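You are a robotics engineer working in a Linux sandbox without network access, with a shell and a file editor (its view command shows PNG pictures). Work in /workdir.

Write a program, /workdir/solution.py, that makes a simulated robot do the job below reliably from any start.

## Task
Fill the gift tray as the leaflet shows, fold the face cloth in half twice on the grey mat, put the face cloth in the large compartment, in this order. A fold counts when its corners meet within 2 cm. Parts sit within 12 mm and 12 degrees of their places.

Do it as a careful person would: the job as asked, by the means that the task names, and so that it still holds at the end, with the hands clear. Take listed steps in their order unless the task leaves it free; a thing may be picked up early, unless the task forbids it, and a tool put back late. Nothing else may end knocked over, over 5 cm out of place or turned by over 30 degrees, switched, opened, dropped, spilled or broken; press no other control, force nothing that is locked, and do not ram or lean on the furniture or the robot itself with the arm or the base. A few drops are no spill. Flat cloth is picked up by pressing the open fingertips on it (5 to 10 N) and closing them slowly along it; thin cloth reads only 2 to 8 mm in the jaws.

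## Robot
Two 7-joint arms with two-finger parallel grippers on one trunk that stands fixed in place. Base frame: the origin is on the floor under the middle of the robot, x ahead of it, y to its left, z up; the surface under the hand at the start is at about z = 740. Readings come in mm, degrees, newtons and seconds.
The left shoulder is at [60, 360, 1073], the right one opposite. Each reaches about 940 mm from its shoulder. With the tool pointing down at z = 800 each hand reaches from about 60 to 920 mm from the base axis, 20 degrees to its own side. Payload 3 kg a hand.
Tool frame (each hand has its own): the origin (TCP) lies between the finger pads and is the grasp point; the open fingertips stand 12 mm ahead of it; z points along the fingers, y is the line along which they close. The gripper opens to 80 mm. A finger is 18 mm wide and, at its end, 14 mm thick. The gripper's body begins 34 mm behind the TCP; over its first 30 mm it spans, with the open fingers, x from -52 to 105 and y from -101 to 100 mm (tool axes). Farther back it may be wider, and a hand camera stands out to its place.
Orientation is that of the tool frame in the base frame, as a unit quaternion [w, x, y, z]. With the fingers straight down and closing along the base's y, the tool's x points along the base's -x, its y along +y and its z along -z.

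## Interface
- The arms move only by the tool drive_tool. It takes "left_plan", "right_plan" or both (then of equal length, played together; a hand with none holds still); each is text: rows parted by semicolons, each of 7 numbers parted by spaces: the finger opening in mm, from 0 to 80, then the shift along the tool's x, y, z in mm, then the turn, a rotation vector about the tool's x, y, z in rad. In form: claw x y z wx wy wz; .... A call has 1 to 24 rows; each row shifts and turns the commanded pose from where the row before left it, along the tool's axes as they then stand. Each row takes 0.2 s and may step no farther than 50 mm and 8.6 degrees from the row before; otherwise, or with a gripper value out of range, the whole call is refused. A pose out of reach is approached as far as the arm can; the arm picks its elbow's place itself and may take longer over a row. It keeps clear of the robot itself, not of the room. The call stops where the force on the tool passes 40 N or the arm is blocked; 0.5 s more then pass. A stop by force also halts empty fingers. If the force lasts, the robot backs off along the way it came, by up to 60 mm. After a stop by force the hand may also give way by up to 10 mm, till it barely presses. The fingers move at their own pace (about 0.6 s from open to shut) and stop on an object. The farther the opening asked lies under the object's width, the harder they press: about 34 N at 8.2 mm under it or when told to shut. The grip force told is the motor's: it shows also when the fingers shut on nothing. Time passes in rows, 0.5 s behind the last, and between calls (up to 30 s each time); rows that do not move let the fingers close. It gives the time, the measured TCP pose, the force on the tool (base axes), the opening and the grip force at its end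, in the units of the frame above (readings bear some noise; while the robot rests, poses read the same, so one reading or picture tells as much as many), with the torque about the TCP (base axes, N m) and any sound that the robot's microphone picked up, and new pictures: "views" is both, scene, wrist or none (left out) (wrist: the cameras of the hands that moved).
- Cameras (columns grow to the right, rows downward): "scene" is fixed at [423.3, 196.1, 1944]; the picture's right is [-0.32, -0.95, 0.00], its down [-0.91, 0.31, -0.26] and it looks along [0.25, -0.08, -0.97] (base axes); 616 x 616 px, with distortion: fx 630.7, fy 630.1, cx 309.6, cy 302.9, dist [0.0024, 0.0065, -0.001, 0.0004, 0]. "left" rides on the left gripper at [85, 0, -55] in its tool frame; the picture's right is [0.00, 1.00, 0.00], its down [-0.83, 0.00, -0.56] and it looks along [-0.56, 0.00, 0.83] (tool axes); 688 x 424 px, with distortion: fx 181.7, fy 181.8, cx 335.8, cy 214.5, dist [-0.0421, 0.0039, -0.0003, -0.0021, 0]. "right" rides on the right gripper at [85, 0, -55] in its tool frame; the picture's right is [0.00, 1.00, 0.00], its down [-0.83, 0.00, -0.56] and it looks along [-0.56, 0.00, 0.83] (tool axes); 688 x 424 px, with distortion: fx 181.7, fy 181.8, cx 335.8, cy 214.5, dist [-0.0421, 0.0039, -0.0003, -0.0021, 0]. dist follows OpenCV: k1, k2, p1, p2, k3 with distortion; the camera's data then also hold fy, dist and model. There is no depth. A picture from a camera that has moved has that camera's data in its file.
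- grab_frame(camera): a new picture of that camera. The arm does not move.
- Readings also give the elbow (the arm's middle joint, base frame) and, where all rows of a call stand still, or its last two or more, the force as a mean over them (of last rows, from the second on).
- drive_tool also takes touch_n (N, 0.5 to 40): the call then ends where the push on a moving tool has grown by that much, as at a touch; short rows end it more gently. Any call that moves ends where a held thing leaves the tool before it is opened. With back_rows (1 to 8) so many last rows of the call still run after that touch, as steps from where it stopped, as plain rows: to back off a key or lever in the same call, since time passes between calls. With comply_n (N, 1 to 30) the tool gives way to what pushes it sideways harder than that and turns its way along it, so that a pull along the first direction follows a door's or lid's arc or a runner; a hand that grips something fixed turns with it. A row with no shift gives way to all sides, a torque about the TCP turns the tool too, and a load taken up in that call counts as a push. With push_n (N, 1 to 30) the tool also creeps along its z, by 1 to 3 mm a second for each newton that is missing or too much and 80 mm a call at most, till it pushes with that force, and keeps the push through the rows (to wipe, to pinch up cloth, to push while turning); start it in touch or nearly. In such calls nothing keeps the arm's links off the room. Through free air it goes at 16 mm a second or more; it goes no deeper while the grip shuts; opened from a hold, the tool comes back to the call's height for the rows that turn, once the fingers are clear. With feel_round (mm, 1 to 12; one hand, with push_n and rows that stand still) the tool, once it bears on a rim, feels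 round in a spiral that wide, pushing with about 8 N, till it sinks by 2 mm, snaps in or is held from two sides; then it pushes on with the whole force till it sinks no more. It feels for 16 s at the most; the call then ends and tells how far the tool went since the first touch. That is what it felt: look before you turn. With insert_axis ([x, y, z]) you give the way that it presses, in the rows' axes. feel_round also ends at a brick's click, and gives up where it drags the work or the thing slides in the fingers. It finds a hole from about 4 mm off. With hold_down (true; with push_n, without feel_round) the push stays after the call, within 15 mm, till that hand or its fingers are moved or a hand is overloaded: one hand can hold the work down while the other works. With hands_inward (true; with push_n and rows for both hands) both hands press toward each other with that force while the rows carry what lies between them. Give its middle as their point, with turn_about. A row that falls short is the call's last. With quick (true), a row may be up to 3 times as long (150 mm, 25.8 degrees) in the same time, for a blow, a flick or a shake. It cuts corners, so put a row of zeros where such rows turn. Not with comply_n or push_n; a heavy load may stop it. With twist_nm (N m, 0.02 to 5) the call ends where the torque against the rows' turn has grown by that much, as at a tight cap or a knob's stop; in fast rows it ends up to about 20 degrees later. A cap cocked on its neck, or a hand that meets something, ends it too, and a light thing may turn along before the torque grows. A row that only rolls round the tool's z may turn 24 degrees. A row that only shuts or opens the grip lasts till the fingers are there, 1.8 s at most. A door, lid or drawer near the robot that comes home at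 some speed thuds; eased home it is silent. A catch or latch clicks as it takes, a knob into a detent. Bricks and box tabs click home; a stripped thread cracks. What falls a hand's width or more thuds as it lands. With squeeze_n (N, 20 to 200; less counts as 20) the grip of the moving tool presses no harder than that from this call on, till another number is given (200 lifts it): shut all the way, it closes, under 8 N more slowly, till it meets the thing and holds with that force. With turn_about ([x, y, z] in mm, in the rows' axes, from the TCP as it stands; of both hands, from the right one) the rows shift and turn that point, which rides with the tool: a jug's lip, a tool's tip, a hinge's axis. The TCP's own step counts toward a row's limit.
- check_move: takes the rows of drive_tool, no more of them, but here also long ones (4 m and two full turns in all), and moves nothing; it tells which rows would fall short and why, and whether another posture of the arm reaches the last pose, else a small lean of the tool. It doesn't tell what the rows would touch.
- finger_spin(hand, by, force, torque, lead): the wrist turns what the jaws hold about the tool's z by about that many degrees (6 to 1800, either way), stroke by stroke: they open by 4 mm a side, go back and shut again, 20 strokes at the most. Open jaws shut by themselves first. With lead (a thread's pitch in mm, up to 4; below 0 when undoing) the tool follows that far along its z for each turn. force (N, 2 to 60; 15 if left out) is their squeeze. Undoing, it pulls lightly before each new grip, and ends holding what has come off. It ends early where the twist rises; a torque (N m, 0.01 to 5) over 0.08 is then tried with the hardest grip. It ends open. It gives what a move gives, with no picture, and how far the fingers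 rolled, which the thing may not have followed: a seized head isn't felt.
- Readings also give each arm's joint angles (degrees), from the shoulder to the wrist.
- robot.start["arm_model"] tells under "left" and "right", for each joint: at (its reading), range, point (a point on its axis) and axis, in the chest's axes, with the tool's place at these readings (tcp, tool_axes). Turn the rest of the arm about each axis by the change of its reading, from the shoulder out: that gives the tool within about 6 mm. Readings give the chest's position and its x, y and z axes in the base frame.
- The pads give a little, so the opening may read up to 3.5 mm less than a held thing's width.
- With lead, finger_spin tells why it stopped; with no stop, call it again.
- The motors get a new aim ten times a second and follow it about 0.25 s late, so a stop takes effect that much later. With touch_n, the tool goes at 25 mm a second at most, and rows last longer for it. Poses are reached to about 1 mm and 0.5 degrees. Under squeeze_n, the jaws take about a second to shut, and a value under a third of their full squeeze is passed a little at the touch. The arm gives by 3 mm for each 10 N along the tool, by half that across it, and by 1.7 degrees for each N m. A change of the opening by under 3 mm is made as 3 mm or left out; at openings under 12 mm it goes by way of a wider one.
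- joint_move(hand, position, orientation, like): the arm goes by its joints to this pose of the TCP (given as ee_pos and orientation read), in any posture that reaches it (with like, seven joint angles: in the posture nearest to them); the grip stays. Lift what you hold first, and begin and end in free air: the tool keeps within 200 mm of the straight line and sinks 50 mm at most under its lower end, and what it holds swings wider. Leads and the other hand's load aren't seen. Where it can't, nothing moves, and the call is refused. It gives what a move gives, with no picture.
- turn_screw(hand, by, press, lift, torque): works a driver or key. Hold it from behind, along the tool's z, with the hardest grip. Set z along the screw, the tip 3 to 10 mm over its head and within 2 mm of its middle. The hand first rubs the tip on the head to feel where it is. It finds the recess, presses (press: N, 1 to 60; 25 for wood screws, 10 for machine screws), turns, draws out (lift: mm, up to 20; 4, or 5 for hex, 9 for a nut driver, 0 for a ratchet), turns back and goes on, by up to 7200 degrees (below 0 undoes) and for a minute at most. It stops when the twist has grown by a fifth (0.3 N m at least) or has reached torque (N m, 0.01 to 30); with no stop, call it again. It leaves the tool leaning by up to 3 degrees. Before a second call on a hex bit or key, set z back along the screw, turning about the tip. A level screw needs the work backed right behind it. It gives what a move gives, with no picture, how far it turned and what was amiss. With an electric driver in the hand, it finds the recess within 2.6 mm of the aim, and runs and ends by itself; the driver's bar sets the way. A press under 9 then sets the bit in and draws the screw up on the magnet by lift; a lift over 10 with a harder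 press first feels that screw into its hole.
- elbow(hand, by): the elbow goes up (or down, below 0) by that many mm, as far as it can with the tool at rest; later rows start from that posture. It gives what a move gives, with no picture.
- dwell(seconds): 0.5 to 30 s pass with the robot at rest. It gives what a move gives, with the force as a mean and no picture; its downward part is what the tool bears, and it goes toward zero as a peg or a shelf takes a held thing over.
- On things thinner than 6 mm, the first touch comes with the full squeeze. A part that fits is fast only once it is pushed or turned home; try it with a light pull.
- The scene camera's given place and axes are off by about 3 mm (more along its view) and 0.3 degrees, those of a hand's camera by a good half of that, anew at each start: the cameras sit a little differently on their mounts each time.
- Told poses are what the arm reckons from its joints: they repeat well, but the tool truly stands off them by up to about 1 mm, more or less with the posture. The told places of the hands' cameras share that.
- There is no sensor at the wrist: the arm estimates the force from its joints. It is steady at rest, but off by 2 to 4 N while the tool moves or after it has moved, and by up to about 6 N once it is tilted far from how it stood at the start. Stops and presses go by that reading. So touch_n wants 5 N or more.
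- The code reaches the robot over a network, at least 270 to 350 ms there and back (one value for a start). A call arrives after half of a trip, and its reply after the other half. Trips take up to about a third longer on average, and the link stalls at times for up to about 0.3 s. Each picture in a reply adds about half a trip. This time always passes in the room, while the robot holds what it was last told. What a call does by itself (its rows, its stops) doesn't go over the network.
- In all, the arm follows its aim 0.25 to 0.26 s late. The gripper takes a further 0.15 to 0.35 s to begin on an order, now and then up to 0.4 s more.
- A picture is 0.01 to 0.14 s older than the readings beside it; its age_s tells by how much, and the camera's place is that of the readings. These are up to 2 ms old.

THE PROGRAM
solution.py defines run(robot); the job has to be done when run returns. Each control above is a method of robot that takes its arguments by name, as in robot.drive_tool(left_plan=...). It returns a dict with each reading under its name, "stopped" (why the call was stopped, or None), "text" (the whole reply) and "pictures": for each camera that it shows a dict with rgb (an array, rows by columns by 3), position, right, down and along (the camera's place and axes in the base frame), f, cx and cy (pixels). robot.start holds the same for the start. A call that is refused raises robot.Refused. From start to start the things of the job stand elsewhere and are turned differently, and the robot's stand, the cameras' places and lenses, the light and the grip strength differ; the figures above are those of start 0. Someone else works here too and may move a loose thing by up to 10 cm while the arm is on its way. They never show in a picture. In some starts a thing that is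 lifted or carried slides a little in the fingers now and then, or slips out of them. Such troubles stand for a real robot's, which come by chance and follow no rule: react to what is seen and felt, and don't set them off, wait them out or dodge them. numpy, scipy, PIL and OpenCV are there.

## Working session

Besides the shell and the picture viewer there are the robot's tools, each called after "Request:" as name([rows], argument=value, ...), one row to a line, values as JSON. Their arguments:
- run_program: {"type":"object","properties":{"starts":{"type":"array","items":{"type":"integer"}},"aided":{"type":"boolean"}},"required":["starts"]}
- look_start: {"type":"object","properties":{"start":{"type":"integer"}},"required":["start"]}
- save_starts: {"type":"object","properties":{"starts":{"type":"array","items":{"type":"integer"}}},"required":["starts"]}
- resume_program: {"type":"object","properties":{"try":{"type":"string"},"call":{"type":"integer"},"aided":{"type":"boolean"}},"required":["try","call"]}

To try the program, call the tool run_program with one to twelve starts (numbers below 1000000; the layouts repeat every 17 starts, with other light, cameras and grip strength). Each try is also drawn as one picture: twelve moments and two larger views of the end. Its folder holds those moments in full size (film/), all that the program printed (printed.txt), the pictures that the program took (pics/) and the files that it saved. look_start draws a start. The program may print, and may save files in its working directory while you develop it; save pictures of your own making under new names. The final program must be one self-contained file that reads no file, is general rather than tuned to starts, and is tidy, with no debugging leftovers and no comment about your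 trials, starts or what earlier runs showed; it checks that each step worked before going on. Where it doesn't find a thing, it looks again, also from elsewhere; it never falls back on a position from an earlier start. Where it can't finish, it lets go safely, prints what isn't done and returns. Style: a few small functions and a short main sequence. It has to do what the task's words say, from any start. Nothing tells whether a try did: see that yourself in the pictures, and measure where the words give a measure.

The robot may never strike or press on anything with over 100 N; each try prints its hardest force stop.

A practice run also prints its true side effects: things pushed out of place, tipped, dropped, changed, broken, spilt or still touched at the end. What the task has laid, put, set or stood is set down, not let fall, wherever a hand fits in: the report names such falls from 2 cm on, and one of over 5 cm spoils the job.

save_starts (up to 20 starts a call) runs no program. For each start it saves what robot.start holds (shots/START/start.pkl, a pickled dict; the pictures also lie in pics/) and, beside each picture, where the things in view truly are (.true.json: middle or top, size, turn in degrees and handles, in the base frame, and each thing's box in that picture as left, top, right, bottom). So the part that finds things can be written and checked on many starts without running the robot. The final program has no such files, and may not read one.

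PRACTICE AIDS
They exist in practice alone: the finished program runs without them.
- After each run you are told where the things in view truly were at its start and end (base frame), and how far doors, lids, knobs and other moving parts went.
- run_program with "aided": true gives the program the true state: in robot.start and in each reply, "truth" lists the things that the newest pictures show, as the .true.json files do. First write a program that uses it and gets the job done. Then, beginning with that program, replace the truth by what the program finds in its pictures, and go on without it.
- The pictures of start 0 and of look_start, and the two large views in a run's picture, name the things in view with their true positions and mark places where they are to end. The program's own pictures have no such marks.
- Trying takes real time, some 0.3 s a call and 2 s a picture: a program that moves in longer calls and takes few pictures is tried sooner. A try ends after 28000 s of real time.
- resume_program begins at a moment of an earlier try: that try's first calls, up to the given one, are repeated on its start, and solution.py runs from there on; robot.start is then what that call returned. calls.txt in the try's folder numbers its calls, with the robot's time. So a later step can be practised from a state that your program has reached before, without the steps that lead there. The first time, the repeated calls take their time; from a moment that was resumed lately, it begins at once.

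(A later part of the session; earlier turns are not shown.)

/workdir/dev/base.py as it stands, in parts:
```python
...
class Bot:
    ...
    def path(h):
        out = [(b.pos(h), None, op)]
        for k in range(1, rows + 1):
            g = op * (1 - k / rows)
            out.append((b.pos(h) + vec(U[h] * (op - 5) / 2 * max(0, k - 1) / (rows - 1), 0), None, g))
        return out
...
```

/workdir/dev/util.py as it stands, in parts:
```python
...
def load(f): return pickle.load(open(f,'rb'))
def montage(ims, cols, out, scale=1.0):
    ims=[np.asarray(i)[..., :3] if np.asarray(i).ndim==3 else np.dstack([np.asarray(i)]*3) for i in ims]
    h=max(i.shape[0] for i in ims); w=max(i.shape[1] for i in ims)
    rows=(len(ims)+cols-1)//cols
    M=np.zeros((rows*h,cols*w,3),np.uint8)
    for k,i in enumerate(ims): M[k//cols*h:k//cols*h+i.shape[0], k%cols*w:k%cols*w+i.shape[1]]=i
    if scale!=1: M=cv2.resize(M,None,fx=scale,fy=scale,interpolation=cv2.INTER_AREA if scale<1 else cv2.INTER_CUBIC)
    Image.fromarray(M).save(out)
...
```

```bash
cd /workdir && for f in dev/e*.py; do echo "=== $f"; cat $f; done | head -700
```

```text
=== dev/e1.py
def run(robot):
    print(type(robot.start.get("truth")), str(robot.start.get("truth"))[:300])
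    b = Bot(robot)
    t0 = time.time()
    T = b.truth
    tray = np.array(T["gift tray"]["centre"]); dish = np.array(T["soap dish"]["centre"]); soap = np.array(T["gift soap"]["centre"]); balm = np.array(T["lip balm stick"]["centre"])
    b.go({"left": [(vec(680, 300, 1000), down(0, -15))], "right": [(vec(tray[0], tray[1], 950), down(0, -15))]})
    print(b.s["text"]); print(time.time() - t0)
    b.look("left", "a_left"); b.look("right", "a_right")
    print(time.time() - t0)
    b.go({"left": [(vec(dish[0] - 30, dish[1], 830), down(0))], "right": [(vec(tray[0] + 130, tray[1], 830), down(0))]})
    b.tell("b"); b.look("left", "b_left"); b.look("right", "b_right")
    b.go({"left": [(vec(dish[0] - 30, dish[1], 785), down(0))], "right": [(vec(tray[0] + 130, tray[1] - 50, 790), down(0))]})
    b.tell("c"); b.look("left", "c_left"); b.look("right", "c_right")
    b.go({"left": [(vec(dish[0] - 30, dish[1]-20, 785), down(32))], "right": [(vec(tray[0] + 97, tray[1] - 50, 790), down(90))]})
    b.tell("d"); b.look("left", "d_left"); b.look("right", "d_right")
    b.go({"left": [(vec(dish[0] - 10, dish[1] - 20, 785), down(-58))], "right": [(vec(tray[0] + 97, tray[1] + 50, 790), down(90))]})
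    b.tell("e"); b.look("left", "e_left"); b.look("right", "e_right")
    b.go({"left": [(vec(soap[0] + 20, soap[1], 830), down(0))], "right": [(vec(tray[0] + 60, tray[1], 800), down(0))]})
    b.tell("f"); b.look("left", "f_left"); b.look("right", "f_right")
    b.go({"left": [(vec(balm[0], balm[1], 840), down(0))], "right": [(vec(740, -30, 960), down(0, 25))]})
    b.tell("g"); b.look("left", "g_left"); b.look("right", "g_right")
    c = np.array(T["face cloth"]["centre"])
    b.go({"left": [(vec(500, 500, 1000), down(0))], "right": [(vec(c[0] + 30, c[1] - 20, 880), down(0))]})
    b.tell("h"); b.look("right", "h_right"); b.look("scene", "h_scene")
    print(robot.check_move(right_plan="80 -200 100 80 0 0 0")["text"])
    print(time.time() - t0)
=== dev/e10.py
def hop(b, h, E, U, yaw, lean, bite, dist):
    pinch(b, {h: E}, {h: U}, {h: yaw}, lean=lean, bite=bite, gap=8, z=755 + (bite / 2 + 12) * np.sin(np.radians(lean)), views="wrist")
    p = b.pos(h)[:2]
    b.go({h: [(vec(p - U * 5, 800), tool(yaw, U * 15)), (vec(p, 850),), (vec(p - U * (dist - 60), 840),), (vec(p - U * (dist - 10), 795),), (vec(p - U * dist, 780), tool(yaw, U * 15))]}, step=25, views="wrist")
    cl(b, "in", [h])
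    b.go({h: [(None, None, 60), (b.pos(h) + vec(0, 0, 70), None, 80)]}, views="wrist")
    cl(b, "free", [h]); rel(b); ol(b)

def run(robot):
    b = Bot(robot)
    b.grip = {h: 80 for h in HANDS}
    C = corners(b)
    b.go({"left": [(vec(560, 120, 850), tool(0))], "right": [(vec(560, -330, 900), tool(0))]})
    h = "left"
    xm = (C[0][0] + C[3][0]) / 2 + 50
    pinch(b, {h: vec(xm, max(C[0][1], C[3][1]))}, {h: vec(0, -1)}, {h: 0}, lean=9, bite=38, z=758, views="wrist")
    C = corners(b)
    xm = (C[1][0] + C[2][0]) / 2 + 50
    b.go({h: sarc(b.pos(h), b.rot(h), vec(xm, C[2][1] + 33), 782, 85, tool(0, (0, 10)), 1.25)}, views="wrist")
    cl(b, "folded", [h])
    b.go({h: [(None, None, 64), (b.pos(h) + vec(0, 0, 40),), (vec(560, -70, 850), tool(0), 80)]}, views="wrist")
    cl(b, "free", [h]); rel(b); ol(b)
    b.go({"left": [(vec(560, 300, 950), tool(0))], "right": [(vec(600, -100, 850), tool(90))]})
    h = "right"
    C = corners(b)
    hop(b, h, vec(C[:, 0].mean() + 137, C[:, 1].mean() + 50), vec(-1, 0), 90, 12, 48, 30)
    C = corners(b)
    hop(b, h, vec(C[:, 0].min(), C[:, 1].mean() + 50), vec(1, 0), 90, 12, 48, 20)
    C = corners(b)
    hop(b, h, vec(C[:, 0].mean() + 55, C[:, 1].min()), vec(0, 1), 0, 10, 48, 20)
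=== dev/e11.py
def run(robot):
    b = Bot(robot)
    b.grip = {h: 80 for h in HANDS}
    comp = vec(578, -325)
    h = "right"
    C = corners(b); rel(b)
    pinch(b, {h: vec(C[:, 0].mean() + 133, C[:, 1].mean() + 55)}, {h: vec(-1, 0)}, {h: 90}, lean=11, bite=42, gap=10, z=761, views="wrist")
    p = b.pos(h)
    x = comp[0] - 12
    b.go({h: [(p + vec(0, 0, 30),), (p + vec(-20, 0, 120), tool(90)), (vec(x, comp[1] + 160, 890), tool(0))]}, step=30, views="both")
    cl(b, "hang", [h]); rel(b)
    b.go({h: [(vec(x, comp[1] + 100, 872),), (vec(x, comp[1] + 50, 850), tool(0, (0, 10))), (vec(x, comp[1] + 10, 810),), (vec(x, comp[1] - 15, 785),), (vec(x, comp[1] - 40, 777), tool(0, (0, 11)))]}, step=20, views="wrist")
    cl(b, "in", [h]); rel(b)
    b.go({h: [(None, None, 50), (b.pos(h) + vec(0, 0, 50),), (vec(comp[0] + 20, comp[1], 850), tool(0), 80)]}, views="wrist")
    cl(b, "free", [h]); rel(b); ol(b)
=== dev/e12.py
def run(robot):
    b = Bot(robot)
    b.grip = {h: 80 for h in HANDS}
    comp = vec(578, -325)
    h = "right"
    C = corners(b); rel(b)
    U = vec(1, 1) / 2 ** .5
    P = C[:, :2].mean(0) + 30 * U
    b.go({h: [(vec(P, 800), tool(45), 80), (vec(P, 765),), (vec(P, 758),), (vec(P, 755),)]}, views="wrist")
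    cl(b, "near", [h])
    b.go({h: [(b.pos(h) + vec(U * .3 * k, 0), None, 80 - 5 * k) for k in range(17)]}, push_n=6, still=2, views="wrist")
    cl(b, "closed", [h]); rel(b)
    Q = comp - 67 + 30 * U
    b.go({h: [(vec(P, 790),), (vec(P, 850),), (vec(Q + 40 * U, 850),)]}, step=30, views="both")
    cl(b, "hang", [h]); rel(b); ol(b)
    b.go({h: [(vec(Q + 25 * U, 800),), (vec(Q + 5 * U, 775),), (vec(Q, 766),)]}, step=20, views="wrist")
    cl(b, "in", [h]); rel(b)
    b.go({h: [(None, None, 66), (b.pos(h) + vec(0, 0, 50),), (vec(comp[0] + 20, comp[1], 850), tool(0), 80)]}, views="wrist")
    cl(b, "free", [h]); rel(b); ol(b)
=== dev/e13.py
def run(robot):
    b = Bot(robot)
    b.grip = {h: 80 for h in HANDS}
    comp = vec(578, -325)
    h = "right"
    C = corners(b); rel(b)
    lean = 11
    pinch(b, {h: vec(C[:, 0].mean() + 52, C[:, 1].min())}, {h: vec(0, 1)}, {h: 0}, lean=lean, bite=60, gap=10, z=761, views="wrist", push=9, rows=14)
    rel(b)
    p = b.pos(h)
    x = comp[0] - 12
    b.go({h: [(p + vec(0, -10, 25), tool(0, (0, 20))), (vec(x, comp[1] + 135, 806),), (vec(x, comp[1] + 60, 802),)]}, step=25, views="wrist")
    cl(b, "over", [h]); rel(b)
    b.go({h: [(vec(x, comp[1] - 5, 790),), (vec(x, comp[1] - 25, 778), tool(0, (0, 15)))]}, step=20, views="wrist")
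    cl(b, "in", [h]); rel(b)
    b.go({h: [(b.pos(h) + vec(0, 0, 4), None, 70), (b.pos(h) + vec(0, 0, 50),), (vec(comp[0] + 20, comp[1], 850), tool(0), 80)]}, views="wrist")
    cl(b, "free", [h]); rel(b); ol(b)
=== dev/e2.py
def cl(b, tag):
    c = b.truth["face cloth"]
    print(tag, "t=%.1f" % b.s["clock"], "real %.0f" % (time.time() - T0), c["own_corners"], c["lies_open"], c["top_z"])
    for h in HANDS: print("     ", h, b.pos(h), b.force(h), b.width(h), b.s[h + "_finger_force"])

def run(robot):
    global T0
    T0 = time.time()
    b = Bot(robot)
    T = b.truth
    mat = np.array(T["grey mat"]["top"])
    C = np.array(T["face cloth"]["own_corners"]); mid = np.array(T["face cloth"]["centre"])
    R = {"left": down(-90), "right": down(90)}
    P = {}
    for h, c in (("left", C[3]), ("right", C[2])):
        d = (mid - c)[:2]; P[h] = c[:2] + 18 * d / np.linalg.norm(d)
    b.go({h: [(vec(P[h], 900), R[h], 40), (vec(P[h], 772), R[h], 40)] for h in HANDS})
    cl(b, "above")
    b.go({h: [(vec(P[h], 758), R[h], 40)] for h in HANDS}, step=5)
    cl(b, "near")
    b.go({h: [(None, None, 40)] for h in HANDS}, push_n=7, still=4, views="wrist")
    print(b.s["text"][:300])
    cl(b, "pressed")
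    b.go({h: [(None, None, g) for g in (35, 30, 25, 20, 15, 10, 5, 0)] for h in HANDS}, push_n=7, still=2, views="both")
    cl(b, "closed")
    b.go({h: [(vec(P[h], 800), R[h])] for h in HANDS}, step=15, views="both")
    cl(b, "lift")
    S = {"left": 1, "right": -1}
    b.go({h: [(vec(mat[0], mat[1] + S[h] * 110, 1080), R[h])] for h in HANDS}, step=25, views="scene")
    cl(b, "up")
    for w in (120, 125, 130, 135):
        b.go({h: [(vec(mat[0], mat[1] + S[h] * w, 1080), R[h])] for h in HANDS}, step=5, still=3)
        cl(b, "w%d" % w)
    b.look("scene")
    b.go({h: [(vec(mat[0] + 130, mat[1] + S[h] * 130, 1060), R[h]), (vec(mat[0] + 100, mat[1] + S[h] * 130, 990), R[h]), (vec(mat[0] - 100, mat[1] + S[h] * 130, 800), R[h]), (vec(mat[0] - 135, mat[1] + S[h] * 130, 762), R[h])] for h in HANDS}, step=20, views="scene")
    cl(b, "laid")
    b.go({h: [(None, None, 40)] for h in HANDS}, still=2)
    b.go({h: [(b.pos(h) + vec(-10, 0, 50), R[h]), (vec(mat[0] - 30, mat[1] + S[h] * 200, 980), down(0, -15), 80)] for h in HANDS}, views="both")
    cl(b, "free")
=== dev/e3.py
def run(robot):
    b = Bot(robot)
    mat = vec(655, -10, 742)
    R = {"left": down(-90), "right": down(90)}
    cl(b, "start")
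    W = 107
    def both(*pts, **kw):
        b.go({h: [(vec(mat[0] + x, mat[1] + SIDE[h] * W, z), R[h]) for x, z in pts] for h in HANDS}, **kw)
    both((-280, 1060), (-280, 830))
    cl(b, "front")
    both((-200, 790), (40, 775), (80, 762), step=25, views="wrist")
    cl(b, "laid")
    b.go({h: [(None, None, 30), (b.pos(h) + vec(35, SIDE[h] * 10, 3),), (b.pos(h) + vec(35, SIDE[h] * 25, 60),), (vec(mat[0] - 30, mat[1] + SIDE[h] * 100, 900), None, 80)] for h in HANDS}, views="wrist")
    cl(b, "free")
    C = np.array(b.truth["face cloth"]["own_corners"])
    src = {"left": C[0], "right": C[1]}; dst = {"left": C[3], "right": C[2]}
    P = {h: src[h][:2] + vec(12, -SIDE[h] * 15) for h in HANDS}
    Q = {h: dst[h][:2] + vec(-22, -SIDE[h] * 15) for h in HANDS}
    b.go({h: [(vec(P[h], 790), R[h], 34), (vec(P[h], 765),), (vec(P[h], 759),)] for h in HANDS})
    cl(b, "near")
    b.go({h: [(None, None, 34), (None, None, 34), (None, None, 34), (None, None, 0)] for h in HANDS}, push_n=7, views="wrist")
    cl(b, "closed")
    def arc(h):
        out = []
        for a in np.linspace(0, np.pi, 15)[1:]:
            out.append((vec(P[h] + (Q[h] - P[h]) * (1 - np.cos(a)) / 2, 757 + 8 * a / np.pi + 95 * np.sin(a)),))
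        return out
    b.go({h: arc(h) for h in HANDS}, views="wrist")
    cl(b, "folded")
    b.go({h: [(None, None, 30)] for h in HANDS}, views="wrist")
    cl(b, "open")
    b.go({h: [(b.pos(h) + vec(35, 0, 3),), (b.pos(h) + vec(35, 0, 60),), (vec(mat[0] - 30, mat[1] + SIDE[h] * 100, 900), None, 80)] for h in HANDS}, views="wrist")
    cl(b, "free")
=== dev/e4.py
def run(robot):
    b = Bot(robot)
    mat = vec(655, -10, 742)
    R = {"left": down(-90), "right": down(90)}
    cl(b, "start")
    W = 119
    def both(*pts, **kw):
        b.go({h: [(vec(mat[0] + x, mat[1] + SIDE[h] * W, z), R[h]) for x, z in pts] for h in HANDS}, **kw)
    both((-160, 860), (-280, 1020), (-280, 830))
    cl(b, "front")
    both((-200, 790), (40, 775), (75, 764), step=30)
    cl(b, "laid")
    def release():
        b.go({h: [(None, None, 70), (b.pos(h) + vec(0, 0, 40),), (vec(mat[0] - 30, mat[1] + SIDE[h] * 90, 920), None, 80)] for h in HANDS}, views="wrist")
        cl(b, "free")
    release()
    C = np.array(b.truth["face cloth"]["own_corners"])
    src = {"left": C[3], "right": C[2]}; dst = {"left": C[0], "right": C[1]}
    P = {h: src[h][:2] + vec(10, -SIDE[h] * 15) for h in HANDS}
    Q = {h: dst[h][:2] + vec(-20, -SIDE[h] * 14) for h in HANDS}
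    b.go({h: [(vec(P[h], 790), R[h], 30), (vec(P[h], 765),), (vec(P[h], 759),), (vec(P[h], 756),)] for h in HANDS})
    cl(b, "near")
    b.go({h: [(None, None, 0)] for h in HANDS}, push_n=7)
    cl(b, "closed")
    def arc(h):
        out = []
        for a in np.linspace(0, np.pi, 13)[1:]:
            out.append((vec(P[h] + (Q[h] - P[h]) * (1 - np.cos(a)) / 2, 757 + 10 * a / np.pi + 95 * np.sin(a)),))
        return out
    b.go({h: arc(h) for h in HANDS})
    cl(b, "folded")
    release()
=== dev/e5.py
def run(robot):
    b = Bot(robot)
    b.grip = {h: 80 for h in HANDS}
    mat = vec(655, -10, 742)
    R = {"left": down(-90), "right": down(90)}
    cl(b, "start")
    def release():
        b.go({h: [(None, None, 60), (b.pos(h) + vec(0, 0, 40),), (vec(mat[0] - 30, mat[1] + SIDE[h] * 90, 920), None, 80)] for h in HANDS}, views="wrist")
        cl(b, "free")
    C = np.array(b.truth["face cloth"]["own_corners"])
    src = {"left": C[3], "right": C[2]}
    P = {h: src[h][:2] + vec(18 if h == "left" else 13, -SIDE[h] * 15) for h in HANDS}
    b.go({h: [(vec(P[h], 790), R[h], 32), (vec(P[h], 765),), (vec(P[h], 759),), (vec(P[h], 756),)] for h in HANDS})
    cl(b, "near")
    b.go({h: [(b.pos(h) + vec(1.6 * k, 0, 0), None, 32 - 4 * k) for k in range(9)] for h in HANDS}, push_n=7, still=2, views="wrist")
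    print(b.s["text"][:200].split("left_ee")[0])
    cl(b, "closed")
    C = np.array(b.truth["face cloth"]["own_corners"])
    dst = {"left": C[0], "right": C[1]}
    P = {h: b.pos(h)[:2] for h in HANDS}
    Q = {h: dst[h][:2] + vec(-28, -SIDE[h] * 14) for h in HANDS}
    def arc(h):
        out = []
        for a in np.linspace(0, np.pi, 13)[1:]:
            out.append((vec(P[h] + (Q[h] - P[h]) * (1 - np.cos(a)) / 2, 757 + 10 * a / np.pi + 95 * np.sin(a)),))
        return out
    b.go({h: arc(h) for h in HANDS}, views="wrist")
    cl(b, "folded")
    release()
=== dev/e6.py
def run(robot):
    b = Bot(robot)
    b.grip = {h: 80 for h in HANDS}
    mat = vec(655, -10, 742)
    Y = {"left": -90, "right": 90}
    cl(b, "start")
    C = corners(b)
    src = {"left": C[3], "right": C[2]}
    pinch(b, {h: src[h][:2] + vec(0, -SIDE[h] * 15) for h in HANDS}, {h: vec(1, 0) for h in HANDS}, Y, rows=10)
    C = corners(b)
    dst = {"left": C[0], "right": C[1]}
    b.go({h: arc(b, h, dst[h][:2] + vec(-28, -SIDE[h] * 14), 768, 95, tool(Y[h], (-15, 0))) for h in HANDS})
    cl(b, "folded")
    b.go({h: [(None, None, 60), (b.pos(h) + vec(0, 0, 40),), (vec(mat[0] + 30, mat[1] + SIDE[h] * 90, 920), tool(Y[h]), 80)] for h in HANDS}, views="wrist")
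    cl(b, "free")
    C = corners(b)
    b.go({"left": [(vec(690, 120, 850), tool(0))], "right": [(vec(600, -330, 900), tool(0))]})
    xm = (C[0][0] + C[3][0]) / 2 - 64
    pinch(b, {"left": vec(xm, max(C[0][1], C[3][1]))}, {"left": vec(0, -1)}, {"left": 0}, lean=9, bite=38, z=758, views="wrist")
    b.go({"left": arc(b, "left", vec(xm, C[1][1] + 38), 778, 90, tool(0, (0, 15)))}, views="wrist")
    cl(b, "folded")
    b.go({"left": [(None, None, 70), (b.pos("left") + vec(0, 0, 40),), (vec(720, -60, 880), tool(0), 80)]}, views="both")
    cl(b, "free")
=== dev/e7.py
def run(robot):
    b = Bot(robot)
    b.grip = {h: 80 for h in HANDS}
    mat = vec(655, -10, 742); comp = vec(578, -325)
    Y = {"left": -90, "right": 90}
    cl(b, "start")
    C = corners(b)
    src = {"left": C[0], "right": C[1]}
    pinch(b, {h: src[h][:2] + vec(0, -SIDE[h] * 15) for h in HANDS}, {h: vec(-1, 0) for h in HANDS}, Y, rows=10)
    C = corners(b)
    dst = {"left": C[3], "right": C[2]}
    A = {h: arc(b, h, dst[h][:2] + vec(28, 7 - SIDE[h] * 15), 770, 90, tool(Y[h], (10, 0))) for h in HANDS}
    b.go({h: A[h][:10] for h in HANDS}, views="wrist")
    cl(b, "mid")
    C = corners(b)
    dst = {"left": C[3], "right": C[2]}
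    Q = {h: dst[h][:2] + vec(28, 7 - SIDE[h] * 15) for h in HANDS}
    b.go({h: [(vec(Q[h] + vec(4, 0), 790),), (vec(Q[h], 768), A[h][-1][1]), (None,), (None, None, 50), (vec(Q[h], 810),), (vec(mat[0] - 110, mat[1] + SIDE[h] * 90, 880), tool(Y[h]), 80)] for h in HANDS}, views="wrist")
    cl(b, "free")
    C = corners(b)
    b.go({"right": [(vec(570, -140, 850), tool(0))], "left": [(vec(560, 300, 950), tool(0))]})
    h = "right"
    xm = (C[1][0] + C[2][0]) / 2 + 60
    pinch(b, {h: vec(xm, min(C[1][1], C[2][1]))}, {h: vec(0, 1)}, {h: 0}, lean=9, bite=38, z=758, views="wrist")
    C = corners(b)
    b.go({h: arc(b, h, vec(xm, C[3][1] - 38), 778, 85, tool(0, (0, -10)))}, views="wrist")
    cl(b, "folded")
    b.go({h: [(None, None, 64), (b.pos(h) + vec(0, 0, 40),), (vec(560, 70, 850), tool(0), 80)]}, views="wrist")
    cl(b, "free")
    C = corners(b)
    pinch(b, {h: vec(xm + 7, C[3][1] - 135)}, {h: vec(0, 1)}, {h: 0}, lean=12, bite=48, gap=8, z=763, views="wrist")
    p = b.pos(h)
    b.go({h: [(p + vec(0, -20, 30), tool(0, (0, 15))), (vec(comp[0], comp[1] + 130, 815),), (vec(comp[0], comp[1] + 20, 815),)]}, step=25, views="both")
    cl(b, "over")
    b.go({h: [(vec(comp[0], comp[1] - 30, 790),), (vec(comp[0], comp[1] - 35, 772), tool(0, (0, 5)))]}, step=20, views="wrist")
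    cl(b, "in")
    b.go({h: [(None, None, 60), (b.pos(h) + vec(0, 0, 50),), (vec(comp[0] + 20, comp[1], 850), tool(0), 80)]}, views="wrist")
    cl(b, "free")
=== dev/e8.py
def run(robot):
    b = Bot(robot)
    b.grip = {h: 80 for h in HANDS}
    mat = vec(655, -10, 742); comp = vec(578, -325)
    Y = {"left": -90, "right": 90}
    C = corners(b)
    src = {"left": C[0], "right": C[1]}
    pinch(b, {h: src[h][:2] + vec(0, -SIDE[h] * 15) for h in HANDS}, {h: vec(-1, 0) for h in HANDS}, Y, rows=10)
    C = corners(b)
    dst = {"left": C[3], "right": C[2]}
    Q = {h: dst[h][:2] + vec(28, -5 - SIDE[h] * 16) for h in HANDS}
    b.go({h: low_arc(b, h, Q[h], 769, 60, tool(Y[h], (10, 0))) for h in HANDS})
    cl(b, "end")
    b.go({h: [(None, None, 50), (vec(Q[h], 810),), (vec(mat[0] - 110, mat[1] + SIDE[h] * 90, 880), tool(Y[h]), 80)] for h in HANDS}, views="wrist")
    cl(b, "free")
    C = corners(b)
    b.go({"left": [(vec(560, 120, 850), tool(0))], "right": [(vec(560, -330, 900), tool(0))]})
    h = "left"
    xm = (C[0][0] + C[3][0]) / 2 + 45
    pinch(b, {h: vec(xm, max(C[0][1], C[3][1]))}, {h: vec(0, -1)}, {h: 0}, lean=9, bite=38, z=758, views="wrist")
    C = corners(b)
    xm = (C[1][0] + C[2][0]) / 2 + 45
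    b.go({h: low_arc(b, h, vec(xm, C[2][1] + 38), 779, 55, tool(0, (0, 10)))}, views="wrist")
    cl(b, "folded", [h])
    b.go({h: [(None, None, 64), (b.pos(h) + vec(0, 0, 40),), (vec(560, -70, 850), tool(0), 80)]}, views="wrist")
    cl(b, "free", [h])
    b.go({"left": [(vec(560, 300, 950), tool(0))], "right": [(vec(560, -160, 850), tool(0))]})
    C = corners(b)
    h = "right"
    pinch(b, {h: vec(C[:, 0].mean() + 45, C[:, 1].min())}, {h: vec(0, 1)}, {h: 0}, lean=14, bite=48, gap=8, z=762, views="wrist")
    p = b.pos(h)
    x = comp[0] - 22
    b.go({h: [(p + vec(0, -20, 30), tool(0, (0, 15))), (vec(x, comp[1] + 130, 815),), (vec(x, comp[1] + 20, 815),)]}, step=25, views="wrist")
    cl(b, "over", [h])
    b.go({h: [(vec(x, comp[1] - 25, 790),), (vec(x, comp[1] - 30, 776), tool(0, (0, 5)))]}, step=20, views="wrist")
    cl(b, "in", [h])
    b.go({h: [(None, None, 60), (b.pos(h) + vec(0, 0, 50),), (vec(comp[0] + 20, comp[1], 850), tool(0), 80)]}, views="wrist")
    cl(b, "free", [h])
=== dev/e9.py
def run(robot):
    b = Bot(robot)
    b.grip = {h: 80 for h in HANDS}
    mat = vec(655, -10, 742); comp = vec(578, -325)
    Y = {"left": -90, "right": 90}
    C = corners(b)
    src = {"left": C[0], "right": C[1]}
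    pinch(b, {h: src[h][:2] + vec(0, -SIDE[h] * 15) for h in HANDS}, {h: vec(-1, 0) for h in HANDS}, Y, rows=10, bite=36, views="wrist")
    P0 = {h: b.pos(h) for h in HANDS}; R0 = {h: b.rot(h) for h in HANDS}
    tests = ((2.0, 95), (1.2, 95), (1.55, 95))
    for p, H in tests:
        C = corners(b)
        dst = {"left": C[3], "right": C[2]}
        Q = {h: dst[h][:2] + vec(36, -5 - SIDE[h] * 16) for h in HANDS}
        A = {h: sarc(P0[h], R0[h], Q[h], 770, H, tool(Y[h], (10, 0)), p) for h in HANDS}
        b.go(A, views="wrist")
        cl(b, "end %s" % p); ol(b)
        if (p, H) != tests[-1]:
            b.go({h: sarc(b.pos(h), b.rot(h), P0[h][:2], 760, 90, R0[h], 1.6, 10) for h in HANDS})
            cl(b, "back")
    b.go({h: [(None, None, 56), (vec(Q[h], 810),), (vec(mat[0] - 110, mat[1] + SIDE[h] * 90, 880), tool(Y[h]), 80)] for h in HANDS}, views="wrist")
    cl(b, "free"); ol(b)
```

```bash
cd /workdir && cat shots/0/pics/000_scene.true.json | head -120; ls shots/0 shots/0/pics runs/002_start0; cat runs/002_start0/printed.txt | cut -c1-600
```

```text
{"time_s": 0.0, "things": [{"name": "soap dish", "centre": [870.0, 426.0, 752.0], "size": [96.0, 58.0, 24.0], "yaw": -58.0, "tilt": 0, "foot_top_z": [740.0, 764.0], "box": [100, 266, 154, 319]}, {"name": "gift soap", "centre": [736.0, 364.0, 752.0], "size": [72.0, 42.0, 24.0], "yaw": -3.0, "tilt": 0, "foot_top_z": [740.0, 764.0], "box": [161, 325, 192, 368]}, {"name": "lip balm stick", "centre": [582.0, 407.0, 770.0], "size": [21.0, 21.0, 60.0], "yaw": -60.0, "tilt": 0, "foot_top_z": [740.0, 800.0], "box": [165, 422, 183, 436]}, {"name": "face cloth", "centre": [677.0, 124.0, 764.0], "corners": [[746.0, 189.0, 745.0], [613.0, 206.0, 765.0], [632.0, 66.0, 758.0], [731.0, -3.0, 747.0]], "top_z": 802.0, "own_corners":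 [[686.0, 186.0, 746.0], [627.0, 113.0, 745.0], [721.0, -12.0, 745.0], [746.0, 189.0, 745.0]], "lies_open": 0.32, "box": [261, 280, 361, 381]}, {"name": "grey mat", "top": [705.0, 90.0, 742.0], "size": [380.0, 370.0], "yaw": -90.0}, {"name": "large compartment", "top": [628.0, -225.0, 746.0], "size": [182.0, 182.0], "yaw": -90.0}, {"name": "gift tray", "centre": [675.0, -225.0, 754.0], "size": [194.0, 288.0, 28.0], "yaw": -90.0, "tilt": 0, "foot_top_z": [740.0, 768.0], "box": [398, 200, 525, 345]}, {"name": "thumb nut", "centre": [545.0, 695.0, 748.0], "size": [28.0, 28.0, 16.0], "yaw": -90.0, "tilt": 0, "foot_top_z": [740.0, 756.0], "box": [19, 494, 38, 511]}, {"name": "brown mailer left inner wall", "centre": [630.0, -454.0, 741.0], "handles": [[630.0, -433.0, 741.0]], "moves": "turns", "axis": [1.0, 0.0, 0.0], "pivot": [630.0, -482.0, 741.0], "now": -0.0, "shut_open": [90.0, 0.0], "box": [560, 241, 606, 288]}, {"name": "side wall", "centre": [627.0, 532.0, 768.0], "size": [205.0, 8.0, 45.0], "yaw": -90.0, "tilt": 0, "foot_top_z": [746.0, 791.0], "box": [43, 407, 160, 449]}, {"name": "brown mailer left wall top", "centre": [630.0, -485.0, 741.0], "moves": "turns", "axis": [1.0, 0.0, 0.0], "pivot": [630.0, -489.0, 741.0], "now": -0.0, "shut_open": [90.0, 0.0], "box": [585, 240, 609, 285]}]}runs/002_start0:
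a_left.pkl
a_right.pkl
b_left.pkl
b_right.pkl
c_left.pkl
c_right.pkl
calls.txt
d_left.pkl
d_right.pkl
e_left.pkl
e_right.pkl
f_left.pkl
f_right.pkl
film
film.png
g_left.pkl
g_right.pkl
h_right.pkl
h_scene.pkl
pics
printed.txt
solution.py

shots/0:
pics
start.pkl

shots/0/pics:
000_left.json
000_left.png
000_left.true.json
000_right.json
000_right.png
000_right.true.json
000_scene.json
000_scene.png
000_scene.true.json
<class 'list'> [{'name': 'soap dish', 'centre': [870.0, 426.0, 752.0], 'size': [96.0, 58.0, 24.0], 'yaw': -58.0, 'tilt': 0, 'foot_top_z': [740.0, 764.0]}, {'name': 'gift soap', 'centre': [736.0, 364.0, 752.0], 'size': [72.0, 42.0, 24.0], 'yaw': -3.0, 'tilt': 0, 'foot_top_z': [740.0, 764.0]}, {'name': 'lip balm sti
clock: 3.1
left_ee_pos: [680.6, 299.9, 1000.4]
left_orientation: [-0.131, -0.002, 0.991, 0.002]
left_contact_force: [-0.1, 0.6, -0.3]
left_torque: [-0.32, 0.12, -0.11]
left_grip_width: 79.9
left_finger_force: 0.1
left_joint angles: [-20.1, 29.3, 31.1, 90.4, -12.5, 79.5, 13.8]
left_elbow: [278.0, 394.1, 1314.1]
right_ee_pos: [675.5, -224.5, 950.3]
right_orientation: [-0.13, 0.001, 0.992, -0.002]
right_contact_force: [0.3, -0.7, 0.3]
right_torque: [0.06, 0.06, -0.16]
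right_grip_width: 79.9
right_finger_force: 0.0
right_joint angles: [9.9, 29.8, 2.0, 92.3, 2.0, 72.6, 11.0]
right_elbow: [284.1, -318.0, 1306.1]
left joints allow a turn about the tool's z of: [240.0, -110.0]
right joints allow a turn about the tool's z of: [120.0, -250.0]
chest position: [-0.4, 0.1, 1072.9]
chest axes: [[1.0, 0.0, 0.0002], [0.0, 1.0, -0.0002], [-0.0002, 0.0002, 1.0]]
4.208091735839844
7.786487579345703
b t=6.9 left [840.3 424.8 829.7] F [-2.1 -0.4 -0.6] w 79.9 gf 0.0 q [-16.3, 64.5, 21.1, 55.3, -20.8, 63.5, 2.7]
b t=6.9 right [ 804.  -224.8  829.5] F [ 0.2 -0.2  0.2] w 79.9 gf 0.0 q [9.8, 54.8, 0.6, 69.9, -0.1, 55.4, 10.0]
c t=9.2 left [839.7 425.8 784.7] F [ 0.8 -1.1  0.5] w 79.9 gf 0.1 q [-15.4, 69.0, 19.8, 53.4, -21.3, 60.5, 2.7]
c t=9.2 right [ 805.  -274.6  790.1] F [-0.2  0.3 -0.2] w 79.9 gf 0.0 q [6.5, 57.3, 0.1, 71.7, 0.1, 50.6, 6.7]
d t=13.4 left [840.4 406.7 784.8] F [-0.1  0.4 -0.5] w 79.9 gf 0.1 q [-11.2, 67.8, 14.5, 54.4, -16.1, 59.4, 34.5]
d t=13.4 right [ 772.5 -276.   789.8] F [-0.1 -1.3 -0.1] w 79.9 gf 0.0 q [-6.0, 52.7, 16.1, 82.6, -17.7, 47.4, -74.3]
e t=17.6 left [860.1 406.8 785.1] F [-0.2 -1.1  1.3] w 79.9 gf 0.1 q [-10.6, 81.3, 23.7, 30.2, -24.5, 71.2, -56.5]
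e t=17.6 right [ 772.4 -174.6  790.5] F [-0.3 -0.8  1.4] w 79.9 gf 0.0 q [2.7, 56.4, 16.3, 75.7, -17.8, 50.8, -66.3]
f t=22.0 left [756.8 362.3 829. ] F [ 1.   0.5 -0.6] w 79.9 gf 0.0 q [-18.9, 45.9, 22.4, 90.9, -22.3, 47.1, 13.3]
f t=22.0 right [ 735.2 -225.   799.5] F [ 0.9 -0.7 -0.2] w 79.9 gf 0.0 q [11.1, 45.0, 0.2, 93.3, 0.2, 41.1, 11.1]
g t=25.8 left [581.6 408.2 840.8] F [ 0.  -0.7  1.1] w 79.9 gf 0.0 q [-32.5, 21.1, 25.6, 132.1, -17.4, 30.1, 6.5]
g t=25.8 right [741.2 -30.5 959.5] F [ 0.4  0.5 -0.5] w 79.9 gf 0.0 q [34.3, 34.3, -8.8, 93.8, -12.7, 31.0, 37.8]
h t=29.4 left [500.8 499.6 999.5] F [-0.4 -1.1 -0.7] w 79.9 gf 0.1 q [-43.4, -9.9, 25.5, 140.1, 5.8, 49.3, -21.8]
h t=29.4 right [706.9 104.5 879.7] F [-0.2 -1.  -0.1] w 79.9 gf 0.1 q [35.3, 62.9, 1.1, 47.6, -1.6, 69.3, 36.5]
right hand would fall short: row 1 (row 1: the arm is stretched; short by 225.0 mm and 0.0 degrees; no clear posture reaches the last pose from here)
58.485349893569946
```

View /workdir/start0/pics/000_scene.png

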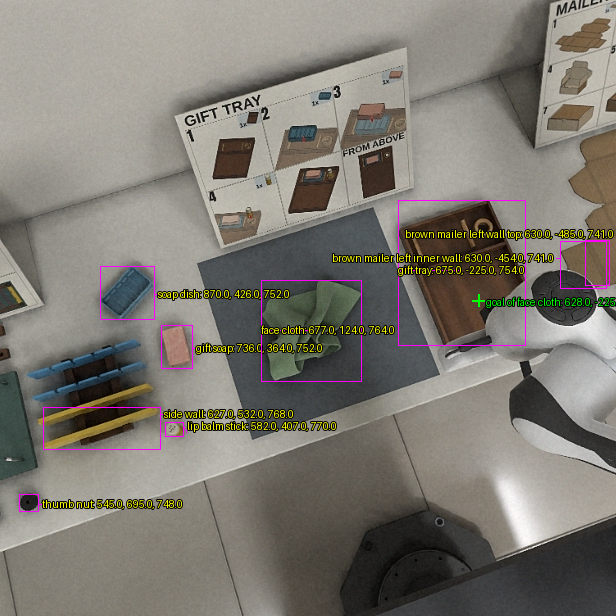

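View /workdir/start0/pics/000_right.png

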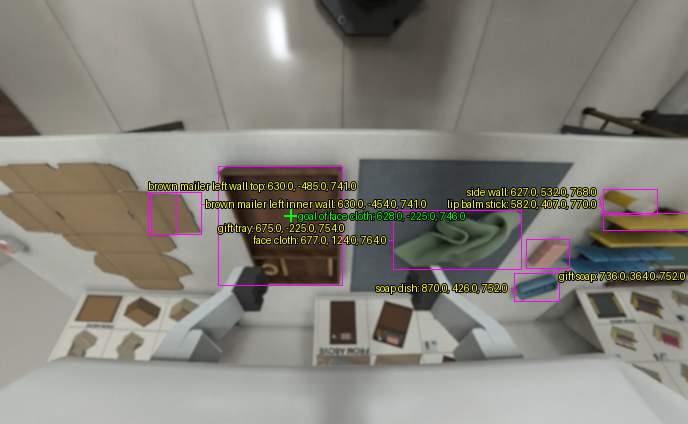

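```bash
cd /workdir && cat > /tmp/m.py <<'E'
import sys; sys.path.insert(0,'dev')
from util import *
ims=[load(f'runs/002_start0/{k}_right.pkl')['pic']['rgb'] for k in 'abcdef']
montage(ims,2,'/tmp/a.png',1.3)
ims=[load(f'runs/002_start0/{k}_left.pkl')['pic']['rgb'] for k in 'abcdefg']
montage(ims,2,'/tmp/b.png',1.2)
E
python3 /tmp/m.py
```

```text
(no output)
```

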